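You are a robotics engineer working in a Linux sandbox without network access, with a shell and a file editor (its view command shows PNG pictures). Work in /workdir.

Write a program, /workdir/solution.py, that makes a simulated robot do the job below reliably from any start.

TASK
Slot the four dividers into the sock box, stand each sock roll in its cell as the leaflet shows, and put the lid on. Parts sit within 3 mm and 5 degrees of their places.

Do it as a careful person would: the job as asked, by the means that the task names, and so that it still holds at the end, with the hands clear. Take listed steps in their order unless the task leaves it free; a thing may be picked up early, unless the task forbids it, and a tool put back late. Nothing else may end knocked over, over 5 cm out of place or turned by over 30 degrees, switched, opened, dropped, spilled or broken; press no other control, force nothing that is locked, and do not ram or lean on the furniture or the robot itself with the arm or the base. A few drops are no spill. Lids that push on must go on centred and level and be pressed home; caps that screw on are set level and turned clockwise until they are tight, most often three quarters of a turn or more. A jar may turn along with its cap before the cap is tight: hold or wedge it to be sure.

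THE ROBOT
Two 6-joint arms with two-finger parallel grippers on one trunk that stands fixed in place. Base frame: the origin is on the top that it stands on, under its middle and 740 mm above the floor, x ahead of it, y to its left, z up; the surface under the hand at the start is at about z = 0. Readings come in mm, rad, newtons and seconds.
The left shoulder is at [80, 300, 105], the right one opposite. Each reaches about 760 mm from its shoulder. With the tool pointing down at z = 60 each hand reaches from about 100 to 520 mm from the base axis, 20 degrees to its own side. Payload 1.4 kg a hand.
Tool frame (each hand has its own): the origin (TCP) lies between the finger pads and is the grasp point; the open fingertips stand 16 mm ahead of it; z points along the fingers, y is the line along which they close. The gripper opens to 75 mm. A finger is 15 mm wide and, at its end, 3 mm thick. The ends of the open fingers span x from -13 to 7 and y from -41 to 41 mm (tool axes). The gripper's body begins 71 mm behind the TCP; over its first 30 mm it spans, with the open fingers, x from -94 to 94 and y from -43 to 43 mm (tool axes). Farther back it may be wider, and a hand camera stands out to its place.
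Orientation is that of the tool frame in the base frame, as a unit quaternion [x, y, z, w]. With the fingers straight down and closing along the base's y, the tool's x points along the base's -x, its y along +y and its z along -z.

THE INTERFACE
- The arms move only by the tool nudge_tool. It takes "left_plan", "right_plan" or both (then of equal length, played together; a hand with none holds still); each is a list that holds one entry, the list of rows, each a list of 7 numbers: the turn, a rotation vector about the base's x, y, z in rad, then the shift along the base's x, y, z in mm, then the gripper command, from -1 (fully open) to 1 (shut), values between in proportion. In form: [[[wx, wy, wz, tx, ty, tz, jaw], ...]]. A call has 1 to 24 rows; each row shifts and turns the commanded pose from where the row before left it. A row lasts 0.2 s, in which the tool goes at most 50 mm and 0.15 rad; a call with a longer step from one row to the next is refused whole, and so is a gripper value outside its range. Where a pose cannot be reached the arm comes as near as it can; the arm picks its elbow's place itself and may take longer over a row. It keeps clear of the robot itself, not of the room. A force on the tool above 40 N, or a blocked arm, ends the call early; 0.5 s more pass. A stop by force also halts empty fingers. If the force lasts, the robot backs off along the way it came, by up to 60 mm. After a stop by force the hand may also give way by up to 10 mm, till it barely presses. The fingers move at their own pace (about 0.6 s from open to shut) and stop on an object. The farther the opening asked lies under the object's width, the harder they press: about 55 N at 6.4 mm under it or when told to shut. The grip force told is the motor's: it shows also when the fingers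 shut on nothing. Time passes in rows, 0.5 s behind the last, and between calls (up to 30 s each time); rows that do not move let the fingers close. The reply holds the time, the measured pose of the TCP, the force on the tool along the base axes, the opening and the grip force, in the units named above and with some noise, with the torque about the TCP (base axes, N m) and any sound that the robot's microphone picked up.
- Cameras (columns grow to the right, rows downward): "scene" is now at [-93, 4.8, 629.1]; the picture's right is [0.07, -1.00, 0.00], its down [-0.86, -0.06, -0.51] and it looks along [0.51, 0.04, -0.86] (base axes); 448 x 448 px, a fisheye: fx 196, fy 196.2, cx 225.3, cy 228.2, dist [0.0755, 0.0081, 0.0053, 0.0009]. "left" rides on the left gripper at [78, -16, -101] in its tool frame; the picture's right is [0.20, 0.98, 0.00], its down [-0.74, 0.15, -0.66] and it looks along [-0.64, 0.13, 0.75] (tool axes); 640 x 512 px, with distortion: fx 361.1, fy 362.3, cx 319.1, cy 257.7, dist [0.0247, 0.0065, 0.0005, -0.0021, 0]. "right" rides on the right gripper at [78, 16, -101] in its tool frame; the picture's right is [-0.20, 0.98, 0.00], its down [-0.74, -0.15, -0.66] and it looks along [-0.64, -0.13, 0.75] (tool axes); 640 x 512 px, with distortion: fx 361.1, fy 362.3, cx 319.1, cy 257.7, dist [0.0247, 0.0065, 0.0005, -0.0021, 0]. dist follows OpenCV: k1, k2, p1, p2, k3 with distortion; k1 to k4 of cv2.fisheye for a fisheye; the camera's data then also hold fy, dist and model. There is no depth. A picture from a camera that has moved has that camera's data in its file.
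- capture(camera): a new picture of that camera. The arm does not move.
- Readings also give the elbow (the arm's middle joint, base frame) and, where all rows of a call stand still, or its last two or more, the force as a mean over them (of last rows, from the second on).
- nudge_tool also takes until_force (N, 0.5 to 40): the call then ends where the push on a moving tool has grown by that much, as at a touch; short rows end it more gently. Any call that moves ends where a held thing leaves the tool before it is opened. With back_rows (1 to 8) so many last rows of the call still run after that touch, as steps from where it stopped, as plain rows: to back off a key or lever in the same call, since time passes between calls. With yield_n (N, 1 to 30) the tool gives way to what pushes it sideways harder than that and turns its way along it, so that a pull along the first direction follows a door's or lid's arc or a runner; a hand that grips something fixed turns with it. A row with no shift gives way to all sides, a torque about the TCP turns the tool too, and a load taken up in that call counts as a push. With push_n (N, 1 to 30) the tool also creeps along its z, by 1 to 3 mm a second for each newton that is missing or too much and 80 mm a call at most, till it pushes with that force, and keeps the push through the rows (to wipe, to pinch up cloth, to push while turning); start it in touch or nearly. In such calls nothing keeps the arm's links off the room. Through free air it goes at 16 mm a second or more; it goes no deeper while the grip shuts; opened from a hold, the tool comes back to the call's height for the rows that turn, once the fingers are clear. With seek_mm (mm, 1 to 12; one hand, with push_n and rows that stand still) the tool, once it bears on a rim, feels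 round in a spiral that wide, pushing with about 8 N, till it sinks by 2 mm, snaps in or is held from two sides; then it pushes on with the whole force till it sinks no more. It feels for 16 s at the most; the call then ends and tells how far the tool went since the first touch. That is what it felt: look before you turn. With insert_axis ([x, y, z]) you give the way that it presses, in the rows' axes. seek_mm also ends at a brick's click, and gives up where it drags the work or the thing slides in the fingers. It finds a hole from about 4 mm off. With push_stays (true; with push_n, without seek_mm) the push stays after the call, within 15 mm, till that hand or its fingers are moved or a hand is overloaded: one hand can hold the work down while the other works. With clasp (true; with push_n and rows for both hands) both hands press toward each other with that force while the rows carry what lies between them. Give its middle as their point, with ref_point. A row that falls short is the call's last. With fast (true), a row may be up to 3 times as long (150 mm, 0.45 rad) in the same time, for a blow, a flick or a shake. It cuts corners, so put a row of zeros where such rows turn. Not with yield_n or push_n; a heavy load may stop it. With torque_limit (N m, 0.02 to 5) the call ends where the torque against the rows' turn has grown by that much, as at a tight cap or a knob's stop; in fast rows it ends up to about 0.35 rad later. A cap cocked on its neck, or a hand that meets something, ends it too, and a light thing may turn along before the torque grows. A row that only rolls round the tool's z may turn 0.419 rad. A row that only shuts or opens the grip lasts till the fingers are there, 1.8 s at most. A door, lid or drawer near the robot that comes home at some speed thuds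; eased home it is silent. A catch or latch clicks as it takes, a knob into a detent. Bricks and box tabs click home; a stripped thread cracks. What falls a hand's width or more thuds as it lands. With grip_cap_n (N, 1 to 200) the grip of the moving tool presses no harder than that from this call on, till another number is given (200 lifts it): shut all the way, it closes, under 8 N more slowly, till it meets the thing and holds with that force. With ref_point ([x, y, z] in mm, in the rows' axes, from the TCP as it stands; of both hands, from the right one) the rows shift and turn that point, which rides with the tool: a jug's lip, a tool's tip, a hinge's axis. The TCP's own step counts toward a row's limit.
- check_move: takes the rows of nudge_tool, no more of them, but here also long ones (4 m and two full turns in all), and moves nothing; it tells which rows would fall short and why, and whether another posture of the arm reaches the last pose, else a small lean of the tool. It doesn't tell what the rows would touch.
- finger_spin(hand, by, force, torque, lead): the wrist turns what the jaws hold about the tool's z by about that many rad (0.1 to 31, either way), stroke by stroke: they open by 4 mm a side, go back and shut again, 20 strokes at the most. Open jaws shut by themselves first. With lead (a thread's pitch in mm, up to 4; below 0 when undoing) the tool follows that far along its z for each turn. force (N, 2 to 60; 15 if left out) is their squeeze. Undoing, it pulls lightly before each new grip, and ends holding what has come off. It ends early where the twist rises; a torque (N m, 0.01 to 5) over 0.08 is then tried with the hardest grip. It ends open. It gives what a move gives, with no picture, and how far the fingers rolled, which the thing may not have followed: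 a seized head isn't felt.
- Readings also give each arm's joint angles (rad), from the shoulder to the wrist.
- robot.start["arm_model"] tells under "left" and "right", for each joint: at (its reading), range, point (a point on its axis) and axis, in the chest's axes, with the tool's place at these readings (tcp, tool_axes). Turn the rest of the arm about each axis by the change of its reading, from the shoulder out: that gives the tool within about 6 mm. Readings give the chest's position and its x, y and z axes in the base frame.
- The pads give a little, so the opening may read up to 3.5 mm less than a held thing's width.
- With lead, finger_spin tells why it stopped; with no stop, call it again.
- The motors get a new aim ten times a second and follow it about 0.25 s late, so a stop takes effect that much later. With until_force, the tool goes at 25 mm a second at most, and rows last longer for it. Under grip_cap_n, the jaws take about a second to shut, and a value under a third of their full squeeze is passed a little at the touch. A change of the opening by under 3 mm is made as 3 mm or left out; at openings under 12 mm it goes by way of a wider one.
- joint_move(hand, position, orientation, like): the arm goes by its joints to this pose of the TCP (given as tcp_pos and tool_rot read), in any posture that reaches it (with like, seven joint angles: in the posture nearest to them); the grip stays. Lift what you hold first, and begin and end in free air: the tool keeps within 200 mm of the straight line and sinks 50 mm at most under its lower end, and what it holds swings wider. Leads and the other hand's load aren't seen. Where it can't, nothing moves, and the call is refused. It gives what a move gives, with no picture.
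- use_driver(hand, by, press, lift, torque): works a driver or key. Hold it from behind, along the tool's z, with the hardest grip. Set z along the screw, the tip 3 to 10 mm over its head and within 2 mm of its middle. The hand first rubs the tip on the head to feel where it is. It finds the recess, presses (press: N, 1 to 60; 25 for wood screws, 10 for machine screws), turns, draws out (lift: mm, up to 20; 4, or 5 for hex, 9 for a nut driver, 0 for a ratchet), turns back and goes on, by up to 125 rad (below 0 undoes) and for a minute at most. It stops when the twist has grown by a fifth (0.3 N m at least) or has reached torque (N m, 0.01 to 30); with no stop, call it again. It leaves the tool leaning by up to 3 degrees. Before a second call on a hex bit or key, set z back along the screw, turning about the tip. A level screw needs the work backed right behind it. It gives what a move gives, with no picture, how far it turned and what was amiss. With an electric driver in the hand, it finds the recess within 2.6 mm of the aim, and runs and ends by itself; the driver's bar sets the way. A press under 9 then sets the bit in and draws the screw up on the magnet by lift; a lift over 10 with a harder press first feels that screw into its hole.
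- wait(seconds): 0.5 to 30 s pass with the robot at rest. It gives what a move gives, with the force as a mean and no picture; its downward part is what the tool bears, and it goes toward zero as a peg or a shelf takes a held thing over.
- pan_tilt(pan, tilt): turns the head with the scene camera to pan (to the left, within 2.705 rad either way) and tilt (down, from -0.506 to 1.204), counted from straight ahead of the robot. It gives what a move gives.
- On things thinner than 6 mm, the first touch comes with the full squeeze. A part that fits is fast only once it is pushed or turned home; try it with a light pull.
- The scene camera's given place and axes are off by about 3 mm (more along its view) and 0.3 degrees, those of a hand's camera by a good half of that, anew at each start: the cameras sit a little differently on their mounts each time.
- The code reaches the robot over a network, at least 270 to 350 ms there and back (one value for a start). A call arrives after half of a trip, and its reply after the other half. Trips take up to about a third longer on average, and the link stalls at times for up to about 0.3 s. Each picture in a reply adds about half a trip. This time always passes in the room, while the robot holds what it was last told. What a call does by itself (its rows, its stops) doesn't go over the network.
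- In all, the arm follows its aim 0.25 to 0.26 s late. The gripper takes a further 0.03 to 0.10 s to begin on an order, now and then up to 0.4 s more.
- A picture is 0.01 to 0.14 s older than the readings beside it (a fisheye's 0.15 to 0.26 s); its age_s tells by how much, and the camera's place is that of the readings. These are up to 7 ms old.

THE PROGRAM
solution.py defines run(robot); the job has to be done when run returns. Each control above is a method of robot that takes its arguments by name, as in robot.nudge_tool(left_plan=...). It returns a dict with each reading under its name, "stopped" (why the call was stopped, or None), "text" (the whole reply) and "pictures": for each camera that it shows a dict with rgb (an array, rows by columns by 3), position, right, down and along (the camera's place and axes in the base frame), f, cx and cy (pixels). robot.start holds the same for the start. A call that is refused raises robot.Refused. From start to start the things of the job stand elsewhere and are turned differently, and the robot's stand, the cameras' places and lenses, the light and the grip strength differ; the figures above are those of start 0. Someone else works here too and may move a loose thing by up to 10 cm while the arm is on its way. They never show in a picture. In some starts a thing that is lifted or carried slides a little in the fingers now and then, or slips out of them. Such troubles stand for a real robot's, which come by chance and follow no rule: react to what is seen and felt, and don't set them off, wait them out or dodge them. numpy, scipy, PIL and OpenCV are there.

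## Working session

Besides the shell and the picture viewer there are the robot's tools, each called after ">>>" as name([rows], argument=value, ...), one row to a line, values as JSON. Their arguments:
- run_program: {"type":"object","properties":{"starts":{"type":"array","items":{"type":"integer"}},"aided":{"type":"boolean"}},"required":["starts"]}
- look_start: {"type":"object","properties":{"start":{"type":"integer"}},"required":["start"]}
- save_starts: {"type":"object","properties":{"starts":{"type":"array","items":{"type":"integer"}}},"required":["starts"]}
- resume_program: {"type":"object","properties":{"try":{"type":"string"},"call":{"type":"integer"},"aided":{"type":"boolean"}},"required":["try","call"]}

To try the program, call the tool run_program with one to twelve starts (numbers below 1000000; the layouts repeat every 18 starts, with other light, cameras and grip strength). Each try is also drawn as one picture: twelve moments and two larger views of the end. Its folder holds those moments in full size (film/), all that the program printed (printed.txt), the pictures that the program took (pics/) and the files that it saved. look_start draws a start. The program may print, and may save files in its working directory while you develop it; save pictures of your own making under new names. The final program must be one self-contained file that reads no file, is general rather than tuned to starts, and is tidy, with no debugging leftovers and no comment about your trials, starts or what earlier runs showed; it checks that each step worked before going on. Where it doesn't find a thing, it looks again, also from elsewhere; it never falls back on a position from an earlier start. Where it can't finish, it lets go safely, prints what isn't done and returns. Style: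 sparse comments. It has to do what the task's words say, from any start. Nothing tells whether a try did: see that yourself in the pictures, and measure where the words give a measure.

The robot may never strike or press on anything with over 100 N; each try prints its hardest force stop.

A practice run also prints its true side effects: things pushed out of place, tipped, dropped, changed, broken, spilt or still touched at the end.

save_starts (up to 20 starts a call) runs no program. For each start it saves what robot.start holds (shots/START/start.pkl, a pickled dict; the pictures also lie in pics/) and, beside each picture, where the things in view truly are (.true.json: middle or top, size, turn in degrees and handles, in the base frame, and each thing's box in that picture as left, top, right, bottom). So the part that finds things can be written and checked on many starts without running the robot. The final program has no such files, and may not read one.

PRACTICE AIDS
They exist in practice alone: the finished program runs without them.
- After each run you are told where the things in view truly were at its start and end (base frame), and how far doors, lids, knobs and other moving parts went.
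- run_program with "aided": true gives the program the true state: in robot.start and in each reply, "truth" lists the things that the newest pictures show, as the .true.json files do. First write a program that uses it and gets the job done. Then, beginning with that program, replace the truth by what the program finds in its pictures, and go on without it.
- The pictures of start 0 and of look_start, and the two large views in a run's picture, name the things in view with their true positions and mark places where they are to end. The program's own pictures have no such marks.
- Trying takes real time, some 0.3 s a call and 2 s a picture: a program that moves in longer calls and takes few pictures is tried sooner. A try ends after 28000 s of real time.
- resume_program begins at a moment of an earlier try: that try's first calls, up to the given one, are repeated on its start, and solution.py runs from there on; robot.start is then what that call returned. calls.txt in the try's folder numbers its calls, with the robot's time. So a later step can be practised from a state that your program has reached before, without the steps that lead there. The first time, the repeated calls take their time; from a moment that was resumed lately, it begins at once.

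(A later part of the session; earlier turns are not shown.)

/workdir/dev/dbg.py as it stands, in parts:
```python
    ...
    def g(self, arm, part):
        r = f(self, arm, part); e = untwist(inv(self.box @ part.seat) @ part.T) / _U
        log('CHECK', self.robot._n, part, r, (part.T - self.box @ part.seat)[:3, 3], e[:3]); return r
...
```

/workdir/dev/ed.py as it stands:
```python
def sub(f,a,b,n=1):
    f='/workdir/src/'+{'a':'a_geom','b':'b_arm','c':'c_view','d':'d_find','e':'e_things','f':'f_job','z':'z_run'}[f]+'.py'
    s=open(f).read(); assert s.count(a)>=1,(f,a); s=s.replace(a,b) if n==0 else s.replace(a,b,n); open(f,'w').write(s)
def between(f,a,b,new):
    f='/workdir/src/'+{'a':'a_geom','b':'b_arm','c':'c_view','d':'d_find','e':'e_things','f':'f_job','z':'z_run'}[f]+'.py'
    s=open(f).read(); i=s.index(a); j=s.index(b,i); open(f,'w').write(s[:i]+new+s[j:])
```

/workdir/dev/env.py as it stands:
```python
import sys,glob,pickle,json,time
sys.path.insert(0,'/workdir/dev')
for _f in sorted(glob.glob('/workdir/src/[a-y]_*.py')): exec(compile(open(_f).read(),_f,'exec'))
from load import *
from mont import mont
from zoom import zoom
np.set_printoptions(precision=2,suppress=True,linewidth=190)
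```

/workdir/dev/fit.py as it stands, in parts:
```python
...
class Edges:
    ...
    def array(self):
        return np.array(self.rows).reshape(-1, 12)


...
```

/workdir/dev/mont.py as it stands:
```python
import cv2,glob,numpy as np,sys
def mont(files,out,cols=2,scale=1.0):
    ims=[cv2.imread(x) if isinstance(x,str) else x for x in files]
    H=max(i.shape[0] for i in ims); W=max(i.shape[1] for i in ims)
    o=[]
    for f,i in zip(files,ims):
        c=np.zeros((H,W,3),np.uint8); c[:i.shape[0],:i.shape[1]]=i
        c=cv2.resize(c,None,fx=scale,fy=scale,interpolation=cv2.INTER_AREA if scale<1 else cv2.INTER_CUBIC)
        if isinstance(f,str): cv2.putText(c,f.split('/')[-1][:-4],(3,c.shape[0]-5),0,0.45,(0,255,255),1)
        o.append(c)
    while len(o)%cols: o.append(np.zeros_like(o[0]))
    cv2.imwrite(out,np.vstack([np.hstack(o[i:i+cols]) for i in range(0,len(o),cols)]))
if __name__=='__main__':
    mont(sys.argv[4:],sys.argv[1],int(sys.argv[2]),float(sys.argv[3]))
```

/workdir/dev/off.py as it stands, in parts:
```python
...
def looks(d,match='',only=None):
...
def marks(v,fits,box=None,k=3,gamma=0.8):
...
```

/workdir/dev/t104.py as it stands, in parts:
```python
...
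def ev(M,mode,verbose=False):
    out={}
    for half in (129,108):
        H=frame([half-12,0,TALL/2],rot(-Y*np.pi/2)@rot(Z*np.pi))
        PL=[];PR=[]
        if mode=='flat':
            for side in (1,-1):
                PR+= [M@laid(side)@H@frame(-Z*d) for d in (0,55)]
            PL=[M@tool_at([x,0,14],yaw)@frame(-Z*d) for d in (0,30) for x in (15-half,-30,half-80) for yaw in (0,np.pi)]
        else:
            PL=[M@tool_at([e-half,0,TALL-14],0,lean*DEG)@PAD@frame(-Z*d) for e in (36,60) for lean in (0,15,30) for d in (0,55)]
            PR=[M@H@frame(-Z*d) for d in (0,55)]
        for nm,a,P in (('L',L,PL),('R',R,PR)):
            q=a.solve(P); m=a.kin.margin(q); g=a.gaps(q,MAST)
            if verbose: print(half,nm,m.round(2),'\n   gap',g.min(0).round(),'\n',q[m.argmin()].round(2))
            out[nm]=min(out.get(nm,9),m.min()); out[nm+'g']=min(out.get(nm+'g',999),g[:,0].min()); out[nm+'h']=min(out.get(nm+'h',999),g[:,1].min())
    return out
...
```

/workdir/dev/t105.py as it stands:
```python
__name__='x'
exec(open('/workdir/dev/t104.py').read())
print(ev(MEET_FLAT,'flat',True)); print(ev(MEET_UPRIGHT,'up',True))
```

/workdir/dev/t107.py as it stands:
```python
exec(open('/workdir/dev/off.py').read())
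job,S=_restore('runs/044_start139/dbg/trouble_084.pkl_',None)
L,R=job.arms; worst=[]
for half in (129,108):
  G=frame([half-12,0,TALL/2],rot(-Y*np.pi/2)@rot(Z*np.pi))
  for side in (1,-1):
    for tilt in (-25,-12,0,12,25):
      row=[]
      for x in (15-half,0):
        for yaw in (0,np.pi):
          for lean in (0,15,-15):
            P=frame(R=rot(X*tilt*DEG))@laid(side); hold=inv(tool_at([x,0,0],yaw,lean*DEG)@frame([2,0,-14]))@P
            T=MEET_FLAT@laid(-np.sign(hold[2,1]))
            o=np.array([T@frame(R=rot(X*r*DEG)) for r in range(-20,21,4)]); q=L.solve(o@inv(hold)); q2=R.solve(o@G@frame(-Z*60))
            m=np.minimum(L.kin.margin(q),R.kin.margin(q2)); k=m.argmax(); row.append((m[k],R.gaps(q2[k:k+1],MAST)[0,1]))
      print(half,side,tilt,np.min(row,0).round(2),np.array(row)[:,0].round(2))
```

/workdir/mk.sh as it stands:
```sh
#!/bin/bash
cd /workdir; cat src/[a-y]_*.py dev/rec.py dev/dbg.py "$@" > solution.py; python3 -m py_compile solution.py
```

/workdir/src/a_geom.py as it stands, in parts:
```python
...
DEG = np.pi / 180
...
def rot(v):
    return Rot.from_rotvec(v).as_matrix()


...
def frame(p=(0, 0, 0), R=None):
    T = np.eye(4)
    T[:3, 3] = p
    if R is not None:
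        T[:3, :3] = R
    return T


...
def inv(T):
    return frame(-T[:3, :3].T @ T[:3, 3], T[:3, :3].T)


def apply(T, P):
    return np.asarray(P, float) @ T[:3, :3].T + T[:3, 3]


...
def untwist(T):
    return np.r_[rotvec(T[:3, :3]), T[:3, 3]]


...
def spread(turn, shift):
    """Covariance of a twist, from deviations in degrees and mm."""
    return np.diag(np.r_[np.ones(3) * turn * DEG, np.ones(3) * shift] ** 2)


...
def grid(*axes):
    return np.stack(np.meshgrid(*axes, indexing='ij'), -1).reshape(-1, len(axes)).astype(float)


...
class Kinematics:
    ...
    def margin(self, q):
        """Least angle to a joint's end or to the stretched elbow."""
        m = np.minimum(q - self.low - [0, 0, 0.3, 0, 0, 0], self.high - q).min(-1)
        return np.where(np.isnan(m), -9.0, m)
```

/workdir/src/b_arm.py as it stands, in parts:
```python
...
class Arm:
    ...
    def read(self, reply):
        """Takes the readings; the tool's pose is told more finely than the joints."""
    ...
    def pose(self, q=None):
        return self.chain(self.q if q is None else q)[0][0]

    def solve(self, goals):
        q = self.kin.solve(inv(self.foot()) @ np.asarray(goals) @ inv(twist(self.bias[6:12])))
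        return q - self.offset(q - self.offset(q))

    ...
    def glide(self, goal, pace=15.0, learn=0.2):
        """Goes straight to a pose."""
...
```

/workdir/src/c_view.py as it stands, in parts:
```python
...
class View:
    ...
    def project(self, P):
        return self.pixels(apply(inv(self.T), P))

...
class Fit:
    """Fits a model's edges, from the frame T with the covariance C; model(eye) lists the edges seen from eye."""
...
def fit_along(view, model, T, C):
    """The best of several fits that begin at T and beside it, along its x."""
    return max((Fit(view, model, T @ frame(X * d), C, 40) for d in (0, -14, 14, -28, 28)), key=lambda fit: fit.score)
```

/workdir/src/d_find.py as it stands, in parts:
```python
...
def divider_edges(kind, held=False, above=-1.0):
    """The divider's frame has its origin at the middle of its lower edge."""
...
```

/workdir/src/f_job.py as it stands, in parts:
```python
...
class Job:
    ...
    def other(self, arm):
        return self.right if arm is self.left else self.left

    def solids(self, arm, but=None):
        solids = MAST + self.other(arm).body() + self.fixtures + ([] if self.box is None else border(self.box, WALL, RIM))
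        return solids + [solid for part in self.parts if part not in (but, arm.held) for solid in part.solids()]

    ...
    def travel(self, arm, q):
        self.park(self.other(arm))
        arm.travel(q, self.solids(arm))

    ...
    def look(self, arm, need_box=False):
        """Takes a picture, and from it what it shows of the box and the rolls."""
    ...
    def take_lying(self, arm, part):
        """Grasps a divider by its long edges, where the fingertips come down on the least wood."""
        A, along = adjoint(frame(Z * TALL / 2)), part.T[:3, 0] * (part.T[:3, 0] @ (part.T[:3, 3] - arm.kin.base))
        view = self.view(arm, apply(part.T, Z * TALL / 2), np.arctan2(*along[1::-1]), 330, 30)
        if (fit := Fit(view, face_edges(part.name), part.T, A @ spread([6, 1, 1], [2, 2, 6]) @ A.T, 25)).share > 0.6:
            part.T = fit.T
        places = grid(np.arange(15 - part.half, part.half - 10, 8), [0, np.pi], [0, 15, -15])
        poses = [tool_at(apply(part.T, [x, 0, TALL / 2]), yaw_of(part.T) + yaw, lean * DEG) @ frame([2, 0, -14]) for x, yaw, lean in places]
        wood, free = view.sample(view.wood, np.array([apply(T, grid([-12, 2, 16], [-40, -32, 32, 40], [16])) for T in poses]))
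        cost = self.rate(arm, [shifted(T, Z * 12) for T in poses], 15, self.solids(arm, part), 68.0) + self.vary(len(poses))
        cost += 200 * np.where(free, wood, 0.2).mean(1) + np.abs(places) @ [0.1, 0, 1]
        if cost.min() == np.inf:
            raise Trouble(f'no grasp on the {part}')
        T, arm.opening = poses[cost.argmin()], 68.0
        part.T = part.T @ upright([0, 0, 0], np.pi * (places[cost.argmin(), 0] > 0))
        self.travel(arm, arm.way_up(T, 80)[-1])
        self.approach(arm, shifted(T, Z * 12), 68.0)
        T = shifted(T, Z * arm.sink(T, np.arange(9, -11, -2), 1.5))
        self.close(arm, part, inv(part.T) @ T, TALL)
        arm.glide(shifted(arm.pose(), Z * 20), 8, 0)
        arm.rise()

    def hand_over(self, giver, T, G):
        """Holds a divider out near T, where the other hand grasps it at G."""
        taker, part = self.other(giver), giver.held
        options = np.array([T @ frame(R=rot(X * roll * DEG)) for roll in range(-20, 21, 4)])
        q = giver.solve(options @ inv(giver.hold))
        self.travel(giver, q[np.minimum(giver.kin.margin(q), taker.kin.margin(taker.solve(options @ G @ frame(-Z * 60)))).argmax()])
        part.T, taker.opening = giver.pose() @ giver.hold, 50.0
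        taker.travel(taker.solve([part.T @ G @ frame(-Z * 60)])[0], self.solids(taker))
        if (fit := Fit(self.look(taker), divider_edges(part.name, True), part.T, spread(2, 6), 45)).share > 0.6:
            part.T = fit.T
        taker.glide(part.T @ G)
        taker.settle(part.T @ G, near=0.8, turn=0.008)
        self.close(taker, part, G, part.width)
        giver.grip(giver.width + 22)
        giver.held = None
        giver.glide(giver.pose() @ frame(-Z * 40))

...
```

```bash
cd /workdir; cut -c1-215 runs/046_start139/log.txt | grep -v "glide.* slot\|glide.*take_lying\|landings\|calibrate" | head -70
```

```text
['black', 'grey', 'white', 'blue', 'green', 'teal', 'red', 'yellow', 'pink']
CHECKPOINT call 6 step 1 cpu 1
TRACE 10 long divider from [318.1 608.3   0. ] 68 to [344.3 610.5   4.9] yaw -89.7 tilt 76.3 true [([362.0, 280.0, 30.0], 90.0, 0), ([333.0, 609.0, 6.0], -90.0, 80)] cpu 7.8
 22 left  take_lying:1442                box -- hits   0 share 0.00 strain  0.0 moved [ 0.1 -0.9  0.2] tcp [362.7 477.5 161.9] w 74.7 rolls 5
     fit take_lying:1443: hits 201 share 0.89 strain 3.5 d [ 4.9 -0.1  0.4 -1.9  0.4  6. ] sd [0.9 0.  0.2 0.4 0.7 0.1]
     settle take_lying:1455 calls 0 from [ 0.   0.1 -0.   0.1  1.1 -0.3] to [ 0.   0.1 -0.   0.1  1.1 -0.3] F [0.3 0.1 2.8]
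     settle take_lying:1455 calls 0 from [ 0.1  0.   0.   0.  -0.3  0.3] to [ 0.1  0.   0.   0.  -0.3  0.3] F [-0.2 -0.5  2.7]
     sink take_lying:1456 left 10.6 F [-0.2 -0.6  5.8]
TROUBLE 32 Trouble('the long divider is not in the fingers') attempt:1695/assemble:1661/stand_up:1482/take_lying:1457/close:1287
TRACE 42 long divider from [361.9 612.6   1. ] 90 to [342.5 610.5   4.8] yaw -89.6 tilt 76.3 true [([362.0, 280.0, 30.0], 90.0, 0), ([333.0, 609.0, 6.0], -90.0, 80)] cpu 8.4
 44 left  take_lying:1442                box ok hits  87 share 0.99 strain  0.7 moved [0.2 1.  0.9] tcp [364.  421.7 158.1] w 75.0 rolls 5
     fit take_lying:1443: hits 213 share 0.94 strain 1.6 d [ 3.2 -0.3 -0.3 -1.3  2.   4.3] sd [0.8 0.  0.1 0.6 0.6 0.1]
     settle take_lying:1455 calls 0 from [-0.1  0.2 -0.2  1.   0.8  0.5] to [-0.1  0.2 -0.2  1.   0.8  0.5] F [-6.7 -8.3 -1.1]
     settle take_lying:1455 calls 3 from [ 0.1 -0.1  0.  -1.   0.3 -0.7] to [ 0.  -0.   0.2 -0.4 -0.1 -0.2] F [7.6 9.4 0.2]
     sink take_lying:1456 left 9.6 F [4.2 6.1 2.3]
TROUBLE 58 Trouble('the long divider is not in the fingers') attempt:1695/assemble:1661/stand_up:1482/take_lying:1457/close:1287
TRACE 68 long divider from [362.1 612.    2.1] -90 to [353.1 608.4   6. ] yaw 84.2 tilt 80.5 true [([362.0, 280.0, 30.0], 90.0, 0), ([346.0, 606.0, 6.0], -96.0, 80)] cpu 10.5
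 70 left  take_lying:1442                box -- hits   0 share 0.00 strain  0.0 moved [-0.3  1.2  0.1] tcp [355.4 476.  162.3] w 74.7 rolls 5
     fit take_lying:1443: hits 208 share 0.92 strain 1.1 d [-1.3  0.5  0.6  0.8  0.2  2.1] sd [0.9 0.  0.1 0.3 0.6 0.1]
     settle take_lying:1455 calls 0 from [ 0.  -0.1 -0.  -1.   0.6 -0.5] to [ 0.  -0.1 -0.  -1.   0.6 -0.5] F [7.1 8.9 2.2]
     settle take_lying:1455 calls 3 from [-0.1  0.1 -0.1 -0.6  0.7 -0.9] to [-0.2  0.1 -0.   0.2  0.4 -0.4] F [-0.6 -1.6 -1.2]
     sink take_lying:1456 left 6.8 F [-3.7 -3.7 -2.1]
TROUBLE 85 Trouble('the long divider is not in the fingers') attempt:1695/assemble:1661/stand_up:1482/take_lying:1457/close:1287
TRACE 95 long divider from [374.6 607.1   2.1] -96 to [371.7 609.9  -3.6] yaw 80.6 tilt 87.2 true [([362.0, 280.0, 30.0], 90.0, 0), ([356.0, 603.0, 2.0], -101.0, 90)] cpu 10.8
 97 left  take_lying:1442                box ok hits  91 share 0.94 strain  0.2 moved [0.4 0.6 0.5] tcp [362.3 407.8 133.4] w 74.7 rolls 6
     fit take_lying:1443: hits 186 share 0.82 strain 6.9 d [-2.3  1.3  0.1 -1.3 -3.4 11.1] sd [0.9 0.1 0.2 1.  1.  0.2]
     settle take_lying:1455 calls 0 from [-0.2  0.3 -0.1  1.   0.2  0.9] to [-0.2  0.3 -0.1  1.   0.2  0.9] F [-3.2 -2.6  0.1]
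     settle take_lying:1455 calls 2 from [-0.2  0.1  0.  -0.   0.5  0.6] to [-0.2 -0.1  0.  -0.1  0.5  0.4] F [-1.1 -1.6  1.7]
     sink take_lying:1456 left 1.9 F [6.9 7.6 3.7]
119 right hand_over:1469                 box ok hits  90 share 0.66 strain  3.0 moved [-0.3  1.5 -1.8] tcp [294.7  -3.1 169.7] w 49.9 rolls 6
     fit hand_over:1469: hits 18 share 0.25 strain 6.3 d [-2.   1.1  2.8 -0.2 10.  -2.6] sd [0.7 1.7 0.8 5.  1.9 3.7]
     glide 120 hand_over:1471 z 172.8 left [-0.  -0.5 -0.2 -1.4  0.5  0.2] F [-3. -4.  1.]
     settle hand_over:1472 calls 1 from [-0.  -0.5 -0.2 -1.4  0.5  0.2] to [ 0.  -0.2 -0.2 -0.3 -0.6 -0.3] F [-0.5 -1.6 -3.4]
     glide 126 hand_over:1476 z 219.3 left [ 0.2  0.2  0.   0.4 -1.   0.1] F [ 1.   2.1 -3.7]
132 left  hand_over:1469                 box ok hits  62 share 0.95 strain  0.7 moved [-0.1  0.6 -0.6] tcp [329.8 169.4 216. ] w 49.6 rolls 8
     fit hand_over:1469: hits 114 share 0.84 strain 1.8 d [ 0.1 -0.1 -0.   7.5  1.3 -2.6] sd [0.2 1.6 0.2 0.8 0.3 3.6]
     glide 133 hand_over:1471 z 178.1 left [-0.5 -0.3  0.1  0.4  1.1 -1.5] F [-2.7 -0.2  1. ]
     settle hand_over:1472 calls 1 from [-0.5 -0.3  0.1  0.4  1.1 -1.5] to [-0.1 -0.1  0.1  0.4  0.1 -0.3] F [ 1.2 -2.1  0.2]
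     glide 139 hand_over:1476 z 244.6 left [-0.5 -0.4  0.4 -1.3  0.5  1.1] F [-0.9  2.3 -4.6]
143 left  slot:1409                      box ok hits 161 share 0.83 strain  1.6 moved [ 1.2 -0.9 -0.1] tcp [280.4 433.6 134.4] w 3.4 rolls 8
     fit slot:1409: hits 44 share 0.73 strain 2.9 d [ 0.   1.4 -0.1 -5.5  0.2 -1.2] sd [0.2 1.3 0.2 0.7 0.4 2.6]
145 left  slot:1412                      box ok hits 164 share 1.00 strain  0.8 moved [-0.3  0.7  0. ] tcp [309.9 345.5 133.5] w 3.4 rolls 8
     fit slot:1412: hits 44 share 0.71 strain 0.9 d [-0.  -0.1 -0.  -2.2  0.2 -1.1] sd [0.2 1.3 0.2 0.7 0.4 2.8]
     sink slot:1417 left 76.8 F [-0.4 -1.8  7.5]
155 left  slot:1409                      box ok hits 190 share 0.87 strain  1.0 moved [-0.  -0.5  0.2] tcp [247.5 417.4 132.8] w 3.4 rolls 8
     fit slot:1409: hits 47 share 0.85 strain 10.5 d [-0.1  4.3 -0.2 -8.8 -0.3 -2.5] sd [0.2 1.2 0.2 0.9 0.4 2.3]
157 left  slot:1412                      box ok hits 155 share 0.80 strain  0.5 moved [ 0.2  0.7 -0.2] tcp [278.2 339.7 131.9] w 3.4 rolls 8
     fit slot:1412: hits 50 share 0.96 strain 1.0 d [ 0.2  0.8  0.  -2.7  0.1 -1.2] sd [0.2 1.1 0.2 1.  0.4 2.4]
     sink slot:1417 left 74.5 F [3.  1.8 1.8]
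165 left  slot:1424                      box ok hits 156 share 0.99 strain  4.1 moved [-0.3 -1.3  0. ] tcp [291.2 338.4 103.2] w 3.4 rolls 8
     sink slot:1425 left 0.8 F [ 5.1 -1.4  2. ]
     sink slot:1426 left -17.0 F [ 4.1 -0.6  2.3]
     sink slot:1426 left -4.8 F [ 0.2 -1.3 23.9]
189 left  slotted:1432                   box ok hits 284 share 0.95 strain  2.6 moved [ 0.4  0.7 -0.5] tcp [219.  258.7 159.9] w 74.7 rolls 8
     fit slotted:1433: hits 160 share 0.95 strain 0.1 d [ 0.   0.   0.  -0.  -0.   0.7] sd [0.1 0.1 0.1 0.3 0.3 0.3]
CHECK 189 long divider True [-0.   0.   0.7] [0. 0. 0.]
CHECKPOINT call 189 step 99 cpu 47
```

```bash
cd /workdir; d=runs/046_start139/dbg; python3 dev/mont.py /tmp/m.png 2 1 $d/119.jpg $d/132.jpg $d/143.jpg $d/155.jpg; grep -A14 "^145 left" runs/046_start139/log.txt | cut -c1-200
```

```text
145 left  slot:1412                      box ok hits 164 share 1.00 strain  0.8 moved [-0.3  0.7  0. ] tcp [309.9 345.5 133.5] w 3.4 rolls 8
     fit slot:1412: hits 44 share 0.71 strain 0.9 d [-0.  -0.1 -0.  -2.2  0.2 -1.1] sd [0.2 1.3 0.2 0.7 0.4 2.8]
     glide 146 slot:1417 z 127.8 left [ 0.4 -0.1 -0.1 -0.6 -1.1  1.1] F [ 3.6 -0.5  2.2]
     glide 147 slot:1417 z 123.4 left [-0.1 -0.  -0.3  0.3 -1.  -0.9] F [1.5 1.1 2. ]
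     glide 148 slot:1417 z 117.8 left [ 0.2 -0.2  0.2 -0.6  0.4  0.5] F [ 2.7 -0.5  0.9]
     glide 149 slot:1417 z 112.8 left [-0.1 -0.2 -0.1  0.2  0.8  1.8] F [-0.4 -1.8  7.5]
     sink slot:1417 left 76.8 F [-0.4 -1.8  7.5]
     glide 150 slot:1419 z 107.8 left [-0.3  0.4 -0.1  1.5  0.9 -0.2] F [-4.4 -4.3  4.6]
     glide 151 slot:1420 z 107.8 left [ 1.3 -0.3 -0.7 -1.1 -5.5  0.3] F [4.3 0.2 1.8]
     glide 152 slot:1406/lift:1309 z 107.8 left [ 0.1  0.1 -0.3  0.1 -0.1  0.4] F [ 4.9 -1.   0.6]
     glide 153 slot:1406/lift:1310 z 123.2 left [-0.1 -0.   0.1 -0.1 -0.   0.7] F [-1.6 -0.1 -0.8]
155 left  slot:1409                      box ok hits 190 share 0.87 strain  1.0 moved [-0.  -0.5  0.2] tcp [247.5 417.4 132.8] w 3.4 rolls 8
     fit slot:1409: hits 47 share 0.85 strain 10.5 d [-0.1  4.3 -0.2 -8.8 -0.3 -2.5] sd [0.2 1.2 0.2 0.9 0.4 2.3]
157 left  slot:1412                      box ok hits 155 share 0.80 strain  0.5 moved [ 0.2  0.7 -0.2] tcp [278.2 339.7 131.9] w 3.4 rolls 8
     fit slot:1412: hits 50 share 0.96 strain 1.0 d [ 0.2  0.8  0.  -2.7  0.1 -1.2] sd [0.2 1.1 0.2 1.  0.4 2.4]
```

View /tmp/m.png

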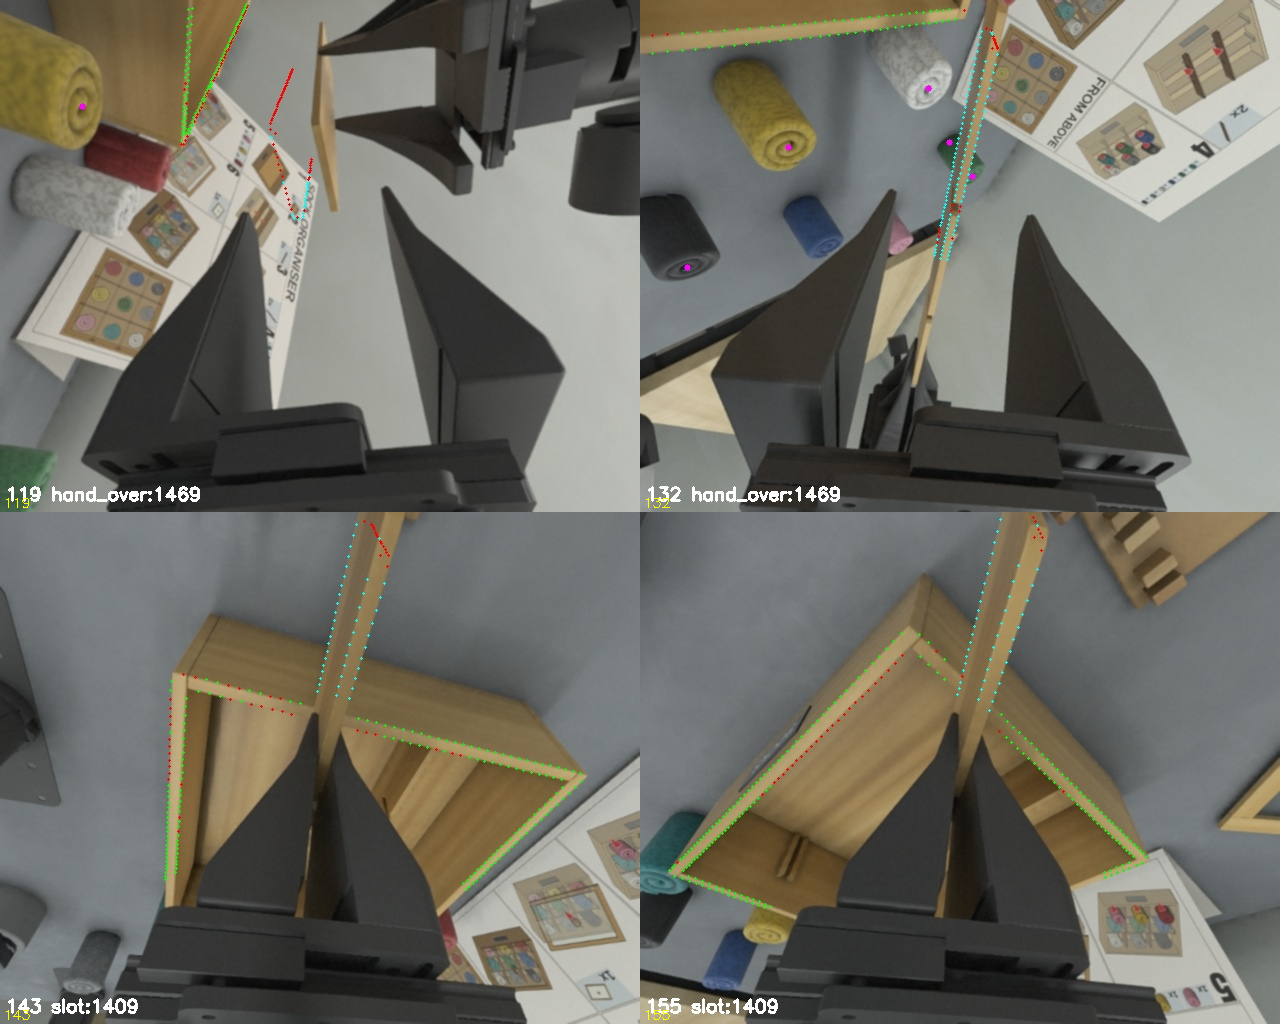

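```bash
cd /workdir; cat > dev/t108.py <<'EOF'
exec(open('/workdir/dev/off.py').read())
ims=[]
for d in sys.argv[1:]:
  for n,tag,job,arm in looks(d,'hand_over'):
    part=job.other(arm).held; v=job.look(arm); m=divider_edges(part.name,True)
    for C,s in ((spread(2,6),45),(spread(2,10),60),(spread(2.5,12),70)):
        F=[Fit(v,m,part.T@frame(X*x),C,s) for x in (0,-14,14,-28,28)]; f=max(F,key=lambda f:f.score)
        print(n,arm.name,s,[(int(g.hits),round(float(g.share),2)) for g in F],untwist(inv(part.T)@f.T)/([DEG]*3+[1]*3))
    ims.append(marks(v,[f],(120,0,520,300),1.5) if 0 else marks(v,[f],(170,0,470,280),2))
cv2.imwrite('/tmp/m.png',np.hstack(ims))
EOF
python3 dev/t108.py runs/046_start139
```

```text
119 right 45 [(18, 0.25), (13, 0.19), (13, 0.15), (16, 0.24), (26, 0.23)] [  1.01  -0.21   3.86 -23.42  11.91   1.62]
119 right 60 [(18, 0.1), (13, 0.07), (10, 0.06), (13, 0.07), (13, 0.06)] [-1.49  0.18  2.15  4.23 37.98 -9.08]
119 right 70 [(55, 0.35), (50, 0.32), (65, 0.32), (32, 0.16), (30, 0.15)] [ -0.8   -2.9   -3.37  -4.96  37.07 -35.99]
132 left 45 [(114, 0.84), (124, 0.93), (104, 0.83), (124, 0.92), (93, 0.82)] [  0.01  -0.36  -0.06 -14.     1.37  -3.6 ]
132 left 60 [(112, 0.82), (124, 0.91), (100, 0.84), (125, 0.93), (81, 0.8)] [ -0.05  -0.15  -0.03 -28.01   1.5   -5.06]
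132 left 70 [(114, 0.83), (125, 0.92), (91, 0.89), (125, 0.93), (76, 0.81)] [ -0.06  -0.2   -0.04 -28.01   1.52  -5.26]
```

```bash
cd /workdir; sed -i 's/v=job.look(arm);/v=job.look(arm); v.free=v.bare;/' dev/t108.py; python3 dev/t108.py runs/046_start139
```

```text
119 right 45 [(193, 0.95), (190, 0.93), (192, 0.94), (190, 0.93), (124, 0.61)] [-1.16  0.38  0.66 -2.68 -2.95 -2.94]
119 right 60 [(191, 0.94), (191, 0.94), (134, 0.66), (191, 0.94), (123, 0.6)] [-1.16  0.38  0.66 -2.7  -2.95 -2.93]
119 right 70 [(192, 0.94), (193, 0.95), (125, 0.61), (191, 0.94), (124, 0.61)] [-1.14  0.37  0.66 -2.89 -2.93 -2.87]
132 left 45 [(254, 0.91), (233, 0.89), (163, 0.88), (231, 0.91), (155, 0.87)] [ 6.22 -0.44 -0.09 -3.56  6.44 -2.93]
132 left 60 [(245, 0.86), (231, 0.89), (164, 0.88), (233, 0.91), (154, 0.86)] [  0.12   0.13  -0.02 -21.39   1.38  -3.2 ]
132 left 70 [(162, 0.87), (237, 0.91), (167, 0.89), (231, 0.91), (228, 0.88)] [  6.2   -1.29  -0.14 -13.83   6.57  -3.96]
```

View /tmp/m.png

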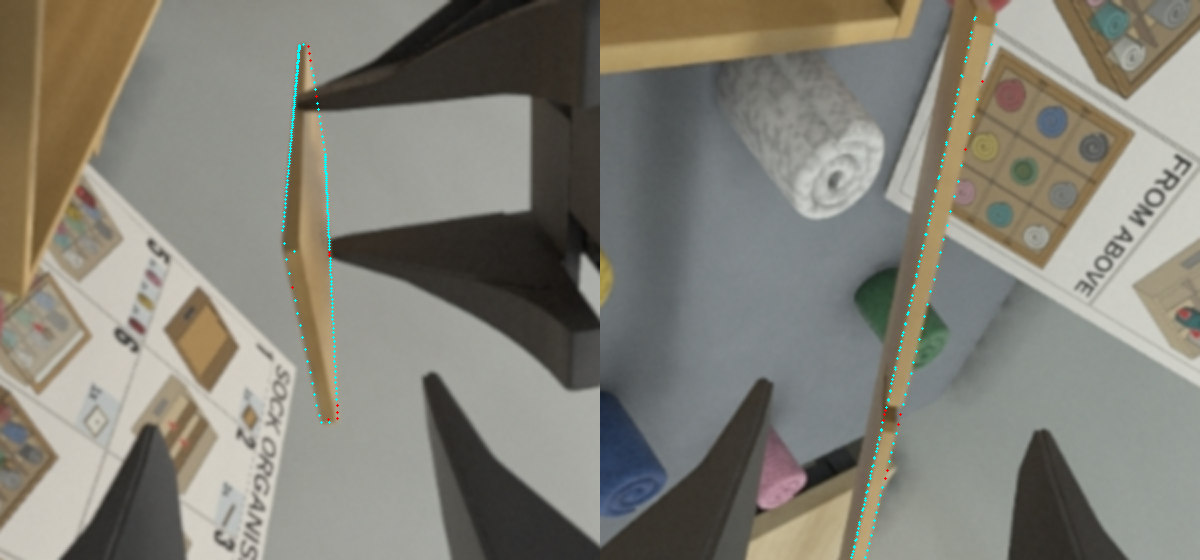

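```bash
cd /workdir; cat > /tmp/e1.py <<'EOF'
import sys; sys.path.insert(0,'/workdir/dev')
from ed import *
between('f','''        taker, part = self.other(giver), giver.held''','''        taker.glide(part.T @ G)''','''        taker, part, ready = self.other(giver), giver.held, G @ frame([30, 0, -60])
        options = np.array([T @ frame(R=rot(X * roll * DEG)) for roll in range(-20, 21, 4)])
        q = giver.solve(options @ inv(giver.hold))
        margins = [giver.kin.margin(q)] + [taker.kin.margin(taker.solve(options @ end)) for end in (ready, G)]
        self.travel(giver, q[np.min(margins, 0).argmax()])
        part.T, taker.opening = giver.pose() @ giver.hold, 50.0
        taker.travel(taker.solve([part.T @ ready])[0], self.solids(taker))
        view = self.look(taker)
        view.free = view.bare
        if (fit := fit_along(view, divider_edges(part.name, True), part.T, spread(1.5, 5))).share > 0.6:
            part.T = fit.T
''')
sub('f','np.arange(9, -11, -2), 1.5)','np.arange(9, -15, -2), 3.5)')
EOF
python3 /tmp/e1.py; ./mk.sh dev/r1.py; sed -i 's/G@frame(-Z\*60)/G@frame([30,0,-60])/' dev/t107.py; python3 dev/t107.py | cut -c1-30 | paste - - - - -; sed -i 's/@PAD@frame(-Z\*d) for e in (36,60) for lean in (0,15,30) for d in (0,55)/@PAD@frame([d\/2,0,-d]) for e in (36,60) for lean in (0,15,30) for d in (0,60)/' dev/t104.py; python3 dev/t105.py | tail -1
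```

```text
129 1 -25 [  0.14 105.68] [0.2	129 1 -12 [ 0.14 98.64] [0.23 	129 1 0 [ 0.14 94.84] [0.22 0.	129 1 12 [ 0.03 93.39] [0.09 0	129 1 25 [-0.06 87.66] [-0.02 
129 -1 -25 [  0.16 101.45] [0.	129 -1 -12 [ 0.15 93.25] [0.29	129 -1 0 [ 0.14 95.44] [0.29 0	129 -1 12 [ 0.13 99.61] [0.29 	129 -1 25 [ -0.03 101.45] [ 0.
108 1 -25 [  0.21 103.58] [0.3	108 1 -12 [ 0.21 98.64] [0.29 	108 1 0 [ 0.16 94.84] [0.23 0.	108 1 12 [ 0.06 93.39] [0.09 0	108 1 25 [-0.05 87.66] [-0.02 
108 -1 -25 [  0.24 101.45] [0.	108 -1 -12 [ 0.21 93.43] [0.36	108 -1 0 [ 0.21 95.44] [0.36 0	108 -1 12 [ 0.21 99.61] [0.36 	108 -1 25 [  0.   101.45] [0.1
{'L': np.float64(0.2622178348256863), 'Lg': np.float64(60.0), 'Lh': np.float64(113.35543649898561), 'R': np.float64(0.5225137109404544), 'Rg': np.float64(60.0), 'Rh': np.float64(171.03398699723056)}
```

>>> resume_program(try="044_start139", call=84, aided=true)

```text
start 139: the program ran to its end; ended at 650 s after 204 calls; force stops 0; side effects: none; picture: runs/047_start139/film.png
truly, at the start (base frame, mm): long divider middle [138.0, 542.0, 24.0], turned -95.0 degrees; short divider middle [194.0, 590.0, 32.0], turned -90.0 degrees; long divider middle [334.0, 623.0, 24.0], turned -84.0 degrees; short divider middle [228.0, 590.0, 32.0], turned -90.0 degrees; black sock roll middle [237.0, -58.0, 32.0], turned -150.0 degrees; grey sock roll middle [111.0, -71.0, 32.0], turned 86.0 degrees; white sock roll middle [446.0, 74.0, 32.0], turned -89.0 degrees; blue sock roll middle [360.0, -131.0, 32.0], turned 72.0 degrees; green sock roll middle [581.0, -108.0, 32.0], turned -8.0 degrees; teal sock roll middle [212.0, 85.0, 32.0], turned 91.0 degrees; red sock roll middle [492.0, 152.0, 32.0], turned 2.0 degrees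; yellow sock roll middle [328.0, 50.0, 32.0], turned 86.0 degrees; pink sock roll middle [490.0, -241.0, 32.0], turned 104.0 degrees; sock box lid middle [578.0, 638.0, 18.0], turned -139.0 degrees; sock box middle [325.0, 280.0, 40.0], turned -90.0 degrees; leaflet middle [648.0, 196.0, 133.0], turned -91.0 degrees
truly, at the end (base frame, mm): long divider middle [362.0, 280.0, 30.0], turned 90.0 degrees; short divider middle [194.0, 590.0, 32.0], turned -90.0 degrees; long divider middle [288.0, 281.0, 30.0], turned 90.0 degrees; short divider middle [228.0, 590.0, 32.0], turned -90.0 degrees; black sock roll middle [237.0, -58.0, 32.0], turned -150.0 degrees; grey sock roll middle [111.0, -71.0, 32.0], turned 86.0 degrees; white sock roll middle [446.0, 74.0, 32.0], turned -89.0 degrees; blue sock roll middle [360.0, -131.0, 32.0], turned 72.0 degrees; green sock roll middle [581.0, -108.0, 32.0], turned -8.0 degrees; teal sock roll middle [212.0, 85.0, 32.0], turned 91.0 degrees; red sock roll middle [492.0, 152.0, 32.0], turned 2.0 degrees; yellow sock roll middle [328.0, 50.0, 32.0], turned 86.0 degrees; pink sock roll middle [490.0, -241.0, 32.0], turned 104.0 degrees; sock box lid middle [578.0, 638.0, 18.0], turned -139.0 degrees
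Setback: the long divider is not in the fingers
Setback: the long divider is not in the fingers
Setback: the long divider is not in the fingers
checked 2 calls 204
```

```bash
cd /workdir; cut -c1-200 runs/047_start139/log.txt | grep -v "glide.* slot\|landings\|calibrate" | head -90
```

```text
['black', 'grey', 'white', 'blue', 'green', 'teal', 'red', 'yellow', 'pink']
CHECKPOINT call 6 step 1 cpu 2
TRACE 10 long divider from [318.1 608.3   0. ] 68 to [344.5 610.6   4.9] yaw 90.4 tilt 76.2 true [([362.0, 280.0, 30.0], 90.0, 0), ([333.0, 609.0, 6.0], -90.0, 80)] cpu 11.2
 22 left  take_lying:1442                box -- hits   0 share 0.00 strain  0.0 moved [ 0.  -0.2  0.3] tcp [362.9 477.4 160.9] w 74.7 rolls 5
     fit take_lying:1443: hits 205 share 0.91 strain 3.4 d [-5.   0.2  0.4  1.9 -0.6  5.8] sd [0.9 0.  0.1 0.4 0.7 0.1]
     glide 26 take_lying:1455 z 61.0 left [-0.1 -0.   0.1  0.1  0.8  0.3] F [-0.1 -1.4  2.6]
     settle take_lying:1455 calls 0 from [-0.1 -0.   0.1  0.1  0.8  0.3] to [-0.1 -0.   0.1  0.1  0.8  0.3] F [-0.1 -1.4  2.6]
     settle take_lying:1455 calls 5 from [ 0.3 -0.4  0.  -1.9 -1.9  1.5] to [ 0.3 -0.4  0.  -1.6 -1.9  0.8] F [-4.9 -4.3  4.6]
     glide 33 take_lying:1456 z 28.0 left [ 0.3 -0.6 -0.1 -3.8 -1.5  2.1] F [ 1.1  1.  10.9]
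     glide 34 take_lying:1456 z 26.0 left [ 0.3 -0.9  0.  -3.7 -2.2  3.3] F [ 0.  -2.7 11.1]
     glide 35 take_lying:1456 z 24.4 left [ 0.3 -1.1  0.1 -4.2 -2.5  4. ] F [ 0.9 -0.2 12.7]
     sink take_lying:1456 left 9.5 F [ 0.9 -0.2 12.7]
TROUBLE 39 Trouble('the long divider is not in the fingers') attempt:1698/assemble:1664/stand_up:1485/take_lying:1457/close:1287
TRACE 49 long divider from [362.3 612.6   1.1] 90 to [342.6 610.5   4.7] yaw -89.6 tilt 76.4 true [([362.0, 280.0, 30.0], 90.0, 0), ([333.0, 609.0, 6.0], -90.0, 80)] cpu 9.9
 51 left  take_lying:1442                box ok hits  86 share 1.00 strain  0.8 moved [-0.1  0.8  0.8] tcp [368.7 422.3 157.2] w 75.0 rolls 5
     fit take_lying:1443: hits 216 share 0.96 strain 1.5 d [ 3.4 -0.3 -0.2 -1.3  2.   4.2] sd [0.8 0.  0.1 0.5 0.6 0.1]
     glide 55 take_lying:1455 z 61.8 left [ 0.1 -0.2 -0.1 -1.7 -1.4  0.6] F [-1.3 -3.   3.2]
     settle take_lying:1455 calls 2 from [ 0.1 -0.2 -0.1 -1.7 -1.4  0.6] to [-0.2 -0.  -0.3  0.7  0.4  0.3] F [3.1 3.1 0. ]
     settle take_lying:1455 calls 5 from [-0.3  0.6 -0.2  2.1  1.7  0.5] to [ 0.1 -0.1  0.1  0.2 -1.3  2. ] F [-1.5 -0.8 -2.1]
     glide 64 take_lying:1456 z 28.8 left [-0.4  0.7  0.1  3.   2.2  3.7] F [-5.4 -7.3 -2.6]
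     sink take_lying:1456 left 13.4 F [-5.4 -7.3 -2.6]
TROUBLE 68 Trouble('the long divider is not in the fingers') attempt:1698/assemble:1664/stand_up:1485/take_lying:1457/close:1287
TRACE 78 long divider from [362.3 611.9   2.1] -90 to [339.4 611.1   6.7] yaw -89.6 tilt 81.3 true [([362.0, 280.0, 30.0], 90.0, 0), ([333.0, 609.0, 6.0], -90.0, 80)] cpu 7.6
 80 left  take_lying:1442                box -- hits   0 share 0.00 strain  0.0 moved [-0.1  1.   0.2] tcp [356.3 480.4 163.1] w 75.0 rolls 5
     fit take_lying:1443: hits 205 share 0.91 strain 2.0 d [ 0.5 -0.2  0.3 -1.3 -2.1  0.8] sd [0.9 0.  0.2 0.3 0.7 0.1]
     glide 84 take_lying:1455 z 60.7 left [-0.4  0.3  0.1  1.9  1.1  0.6] F [0.5 0.  2.4]
     settle take_lying:1455 calls 2 from [-0.4  0.3  0.1  1.9  1.1  0.6] to [-0.3  0.2 -0.1  0.2  1.   0.2] F [3.8 3.7 1.6]
     settle take_lying:1455 calls 0 from [-0.2 -0.2  0.1 -0.   0.1  0.6] to [-0.2 -0.2  0.1 -0.   0.1  0.6] F [0.8 0.3 3.9]
     glide 88 take_lying:1456 z 27.7 left [ 0.3 -0.4  0.1 -0.8 -0.9  1.3] F [ 0.3 -0.5  6. ]
     glide 89 take_lying:1456 z 25.7 left [ 0.2 -0.6 -0.1 -3.1 -1.4  1.9] F [4.3 2.  7.4]
     glide 90 take_lying:1456 z 23.7 left [ 0.3 -0.4 -0.1 -1.7 -1.7  0.3] F [1.4 1.  4.4]
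     glide 91 take_lying:1456 z 21.7 left [ 0.3 -0.5  0.2 -1.3 -1.8  1.9] F [-5.  -3.2  6.2]
     glide 92 take_lying:1456 z 19.7 left [ 0.4 -0.5 -0.  -2.2 -1.7  3.3] F [-0.5 -1.5 12.1]
     glide 93 take_lying:1456 z 18.1 left [ 0.4 -0.5  0.1 -1.8 -1.9  4.7] F [-1.9 -2.7 13.6]
     sink take_lying:1456 left 4.0 F [-1.9 -2.7 13.6]
TROUBLE 97 Trouble('the long divider is not in the fingers') attempt:1698/assemble:1664/stand_up:1485/take_lying:1457/close:1287
TRACE 107 long divider from [362.  612.5   1.1] 90 to [367.6 612.3  -3.1] yaw 85.3 tilt 87.1 true [([362.0, 280.0, 30.0], 90.0, 0), ([352.0, 606.0, 2.0], -96.0, 90)] cpu 7.7
109 left  take_lying:1442                box ok hits  93 share 0.95 strain  0.2 moved [0.3 0.5 0.6] tcp [368.4 408.  133.4] w 74.7 rolls 5
     fit take_lying:1443: hits 187 share 0.83 strain 7.1 d [-2.5  1.4  0.2 -1.1 -3.7 10.7] sd [0.9 0.1 0.2 0.9 1.  0.2]
     glide 113 take_lying:1455 z 56.0 left [-0.2  0.4 -0.2  1.1  1.5  0.7] F [-5.1 -4.1 -0.5]
     settle take_lying:1455 calls 2 from [-0.2  0.4 -0.2  1.1  1.5  0.7] to [ 0.1  0.  -0.1 -0.1 -0.3  0.2] F [-5.7 -8.5 -1.6]
     settle take_lying:1455 calls 5 from [-0.2 -0.1  0.   1.4  1.  -0.1] to [-0.2  0.1  0.2  0.8  0.7 -0. ] F [ 0.1 -1.9 -1.3]
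     glide 122 take_lying:1456 z 23.0 left [-0.1  0.1 -0.   0.3  0.1  0.5] F [7.9 7.7 0.4]
     glide 123 take_lying:1456 z 21.0 left [ 0.1  0.1 -0.2 -0.5  0.3 -0.4] F [1.  1.2 0.8]
     glide 124 take_lying:1456 z 19.0 left [-0.1  0.  -0.3  0.1 -0.6 -2.1] F [4.8 4.2 1.2]
     glide 125 take_lying:1456 z 17.0 left [ 0.1  0.1 -0.1  0.4 -0.1  0.8] F [3.6 4.7 1. ]
     glide 126 take_lying:1456 z 15.0 left [-0.1 -0.   0.   0.1 -0.1  0.3] F [4.3 4.5 4.6]
     glide 127 take_lying:1456 z 13.0 left [ 0.1 -0.  -0.1 -0.2  0.1  1.5] F [-4.5 -5.2  4.4]
     glide 128 take_lying:1456 z 11.0 left [ 0.  -0.   0.   0.3 -0.6  3.3] F [2.8 3.7 9.2]
     glide 129 take_lying:1456 z 9.3 left [ 0.  -0.   0.  -0.1 -0.4  4.7] F [ 5.3  5.5 13.2]
     sink take_lying:1456 left -0.0 F [ 5.3  5.5 13.2]
     glide 132 take_lying:1458 z 36.0 left [ 0.1 -0.1  0.2  0.4 -0.5  1. ] F [ 0.1  0.  -4.1]
138 right hand_over:1470                 box ok hits 116 share 0.69 strain  3.7 moved [ 0.4  1.3 -1.7] tcp [270.2   5.  154.3] w 49.9 rolls 5
     fit hand_over:1472: hits 190 share 0.93 strain 1.5 d [-1.2  0.6  0.4 -2.3 -1.5 -2.5] sd [0.1 0.1 0.  1.  0.1 0.5]
     fit hand_over:1472: hits 192 share 0.94 strain 2.5 d [-0.9 -0.2  0.5  7.1 -1.   0.1] sd [0.2 0.4 0.1 2.2 0.3 1.2]
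     fit hand_over:1472: hits 191 share 0.94 strain 10.5 d [ -1.3   0.7   0.4 -14.9  -1.6  -3.1] sd [0.1 0.1 0.  1.  0.1 0.5]
     fit hand_over:1472: hits 184 share 0.90 strain 3.8 d [-0.5 -0.8  0.7  7.9 -0.1  4.3] sd [0.2 0.3 0.1 3.6 0.3 1.5]
     fit hand_over:1472: hits 185 share 0.91 strain 24.6 d [ -1.9   1.8   0.2 -22.   -2.5  -7. ] sd [0.3 0.4 0.1 2.8 0.3 1.5]
     glide 139 hand_over:1474 z 173.7 left [ 0.2 -0.1  0.5  0.7 -0.9 -0.1] F [-3.8 -4.4  1.1]
     settle hand_over:1475 calls 2 from [ 0.2 -0.1  0.5  0.7 -0.9 -0.1] to [-0.1 -0.1  0.1  0.2  0.1 -0.2] F [ 2.4  1.2 -3.5]
     glide 146 hand_over:1479 z 221.0 left [ 0.1  0.3  0.2 -0.6 -1.3  0.9] F [ 1.4 -0.6 -4.5]
152 left  hand_over:1470                 box ok hits  77 share 0.95 strain  1.6 moved [-1.1 -0.1 -1.6] tcp [333.4 194.7 206.8] w 49.6 rolls 6
     fit hand_over:1472: hits 231 share 0.88 strain 1.8 d [-0.   1.5  0.2  2.1 -1.1 -3.8] sd [0.2 0.3 0.  0.7 0.2 2.5]
     fit hand_over:1472: hits 229 share 0.83 strain 4.1 d [-0.  -0.7 -0.1 -9.3 -1.1 -3.1] sd [0.1 0.7 0.1 0.6 0.2 2.1]
     fit hand_over:1472: hits 233 share 0.88 strain 7.7 d [ -0.1   1.6   0.2 -11.5  -0.9  -5.6] sd [0.1 0.3 0.  0.7 0.2 2.4]
     fit hand_over:1472: hits 227 share 0.83 strain 1.1 d [ 0.  -0.3 -0.1  4.3 -1.2 -2.4] sd [0.1 0.8 0.1 0.6 0.2 2.1]
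     fit hand_over:1472: hits 210 share 0.89 strain 18.1 d [ 5.9 -0.6 -0.1 -5.8  3.8 -2.7] sd [0.1 1.3 0.  1.3 0.1 3. ]
     glide 153 hand_over:1474 z 177.5 left [-0.1  0.2  0.1 -1.1  1.3  0.3] F [-2.5  3.4 -1.6]
     settle hand_over:1475 calls 4 from [-0.1  0.2  0.1 -1.1  1.3  0.3] to [ 0.1 -0.1  0.1  0.1 -0.2 -0.6] F [-2.3  2.3 -2.3]
     glide 162 hand_over:1479 z 246.8 left [-0.5 -0.4  0.4 -0.9  0.5  0.1] F [-0.9  2.2 -4. ]
166 left  slot:1409                      box ok hits  49 share 0.72 strain  0.4 moved [ 0.6 -0.2  0.5] tcp [243.4 116.7 133.7] w 3.4 rolls 6
     fit slot:1409: hits 55 share 0.98 strain 1.3 d [-0.2 -0.3 -0.1 -1.6  0.3  1.9] sd [0.2 0.2 0.2 0.2 0.3 1.7]
168 left  slot:1412                      box ok hits 181 share 0.99 strain  1.9 moved [ 0.3 -1.3 -0.3] tcp [311.7 348.1 133.6] w 3.4 rolls 6
     fit slot:1412: hits 51 share 0.89 strain 0.9 d [ 0.1  0.1  0.1  0.2  0.5 -2.2] sd [0.2 0.2 0.2 0.2 0.4 1.8]
     sink slot:1417 left 74.6 F [ 2.6 -0.1  0.1]
176 left  slot:1424                      box ok hits 154 share 0.89 strain  2.7 moved [0.2 0.3 0.5] tcp [292.9 351.6 104.2] w 3.4 rolls 6
     sink slot:1425 left 2.7 F [ 0.5 -0.5  2.5]
     sink slot:1426 left -15.4 F [0.3 0.  2.9]
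     sink slot:1426 left -5.9 F [ 0.5 -2.4 23.5]
200 left  slotted:1432                   box ok hits 285 share 0.95 strain  1.9 moved [ 0.2  0.1 -0.7] tcp [217.9 257.5 158.6] w 74.7 rolls 6
     fit slotted:1433: hits 161 share 0.95 strain 0.1 d [ 0.  -0.1 -0.   0.  -0.   0.7] sd [0.1 0.1 0.1 0.3 0.3 0.3]
CHECK 200 long divider True [-0.  -0.   0.7] [ 0.  -0.1 -0. ]
CHECKPOINT call 200 step 99 cpu 46
```

```bash
cd /workdir; cat > dev/t109.py <<'EOF'
exec(open('/workdir/dev/off.py').read())
ims=[]
class Stop(Exception): pass
for d in sys.argv[1:]:
  for n,tag,job,arm in list(looks(d,'take_lying'))[:4]:
    part=[p for p in job.parts if p.fallen is not None][0]; v=job.look(arm); job.view=lambda *a,**k:v; job.travel=lambda *a:None
    got={}
    def ap(arm,T,o): got.update(sys._getframe(1).f_locals); raise Stop
    job.approach=ap
    try: job.take_lying(arm,part)
    except Stop: pass
    im=marks(v,[],None,1); P=got['places']; c=got['cost']; w=np.where(got['free'],got['wood'],.2).mean(1)
    print(n,'best',P[c.argmin()],c.min().round(),got['T'][:3,3].round())
    print(np.array([[x,c[P[:,0]==x].min(),100*w[(P[:,0]==x)&(P[:,2]==0)].min()] for x in np.unique(P[:,0])[::2]]).T.round().astype(int))
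    for u in v.project(apply(got['T'],grid([-12,2,16],[-40,-32,32,40],[16]))): cv2.circle(im,tuple(int(x) for x in u),2,(0,0,255),-1)
    ims.append(im[:330]); ims.append(cv2.cvtColor(np.uint8(v.wood*255),cv2.COLOR_GRAY2BGR)[:330])
mont(ims,'/tmp/m.png',2,1)
EOF
python3 dev/t109.py runs/047_start139
```

```text
22 best [-114.    0.    0.] 58.0 [339. 497.  19.]
[[-114  -98  -82  -66  -50  -34  -18   -2   14   30   46   62   78   94  110]
 [  58  119  122  121  120  119  119  119  124  133  137  139  120   94   65]
 [  16   48   50   50   50   50   50   50   50   50   50   50   35   14    0]]
51 best [-114.      3.14   15.  ] 64.0 [338. 720.  20.]
[[-114  -98  -82  -66  -50  -34  -18   -2   14   30   46   62   78   94  110]
 [  64   95  126  137  135  137  132  119  118  119  123  123  128  128   95]
 [   6   22   40   50   50   50   50   50   50   50   50   50   50   50   33]]
80 best [118.     3.14   0.  ] 71.0 [339. 492.  19.]
[[-114  -98  -82  -66  -50  -34  -18   -2   14   30   46   62   78   94  110]
 [  76   93  125  144  140  137  134  126  120  132  125  126  135  137   93]
 [   0    9   28   47   50   50   50   50   50   50   50   50   50   49   33]]
109 best [-2.  0.  0.] 41.0 [357. 609.  14.]
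[[                -114                  -98                  -82                  -66                  -50                  -34                  -18                   -2
                    14                   30                   46                   62                   78                   94                  110]
 [                 262                  243                  155                  103                   79                   69                   49                   41
                    43                   62                   65                   77                   67                   61 -9223372036854775808]
 [                 100                   74                   43                   24                   16                    7                    0                    0
                     0                    0                    0                    0                    0                    0                    0]]/workdir/dev/t109.py:14: RuntimeWarning: invalid value encountered in cast
  print(np.array([[x,c[P[:,0]==x].min(),100*w[(P[:,0]==x)&(P[:,2]==0)].min()] for x in np.unique(P[:,0])[::2]]).T.round().astype(int))
```

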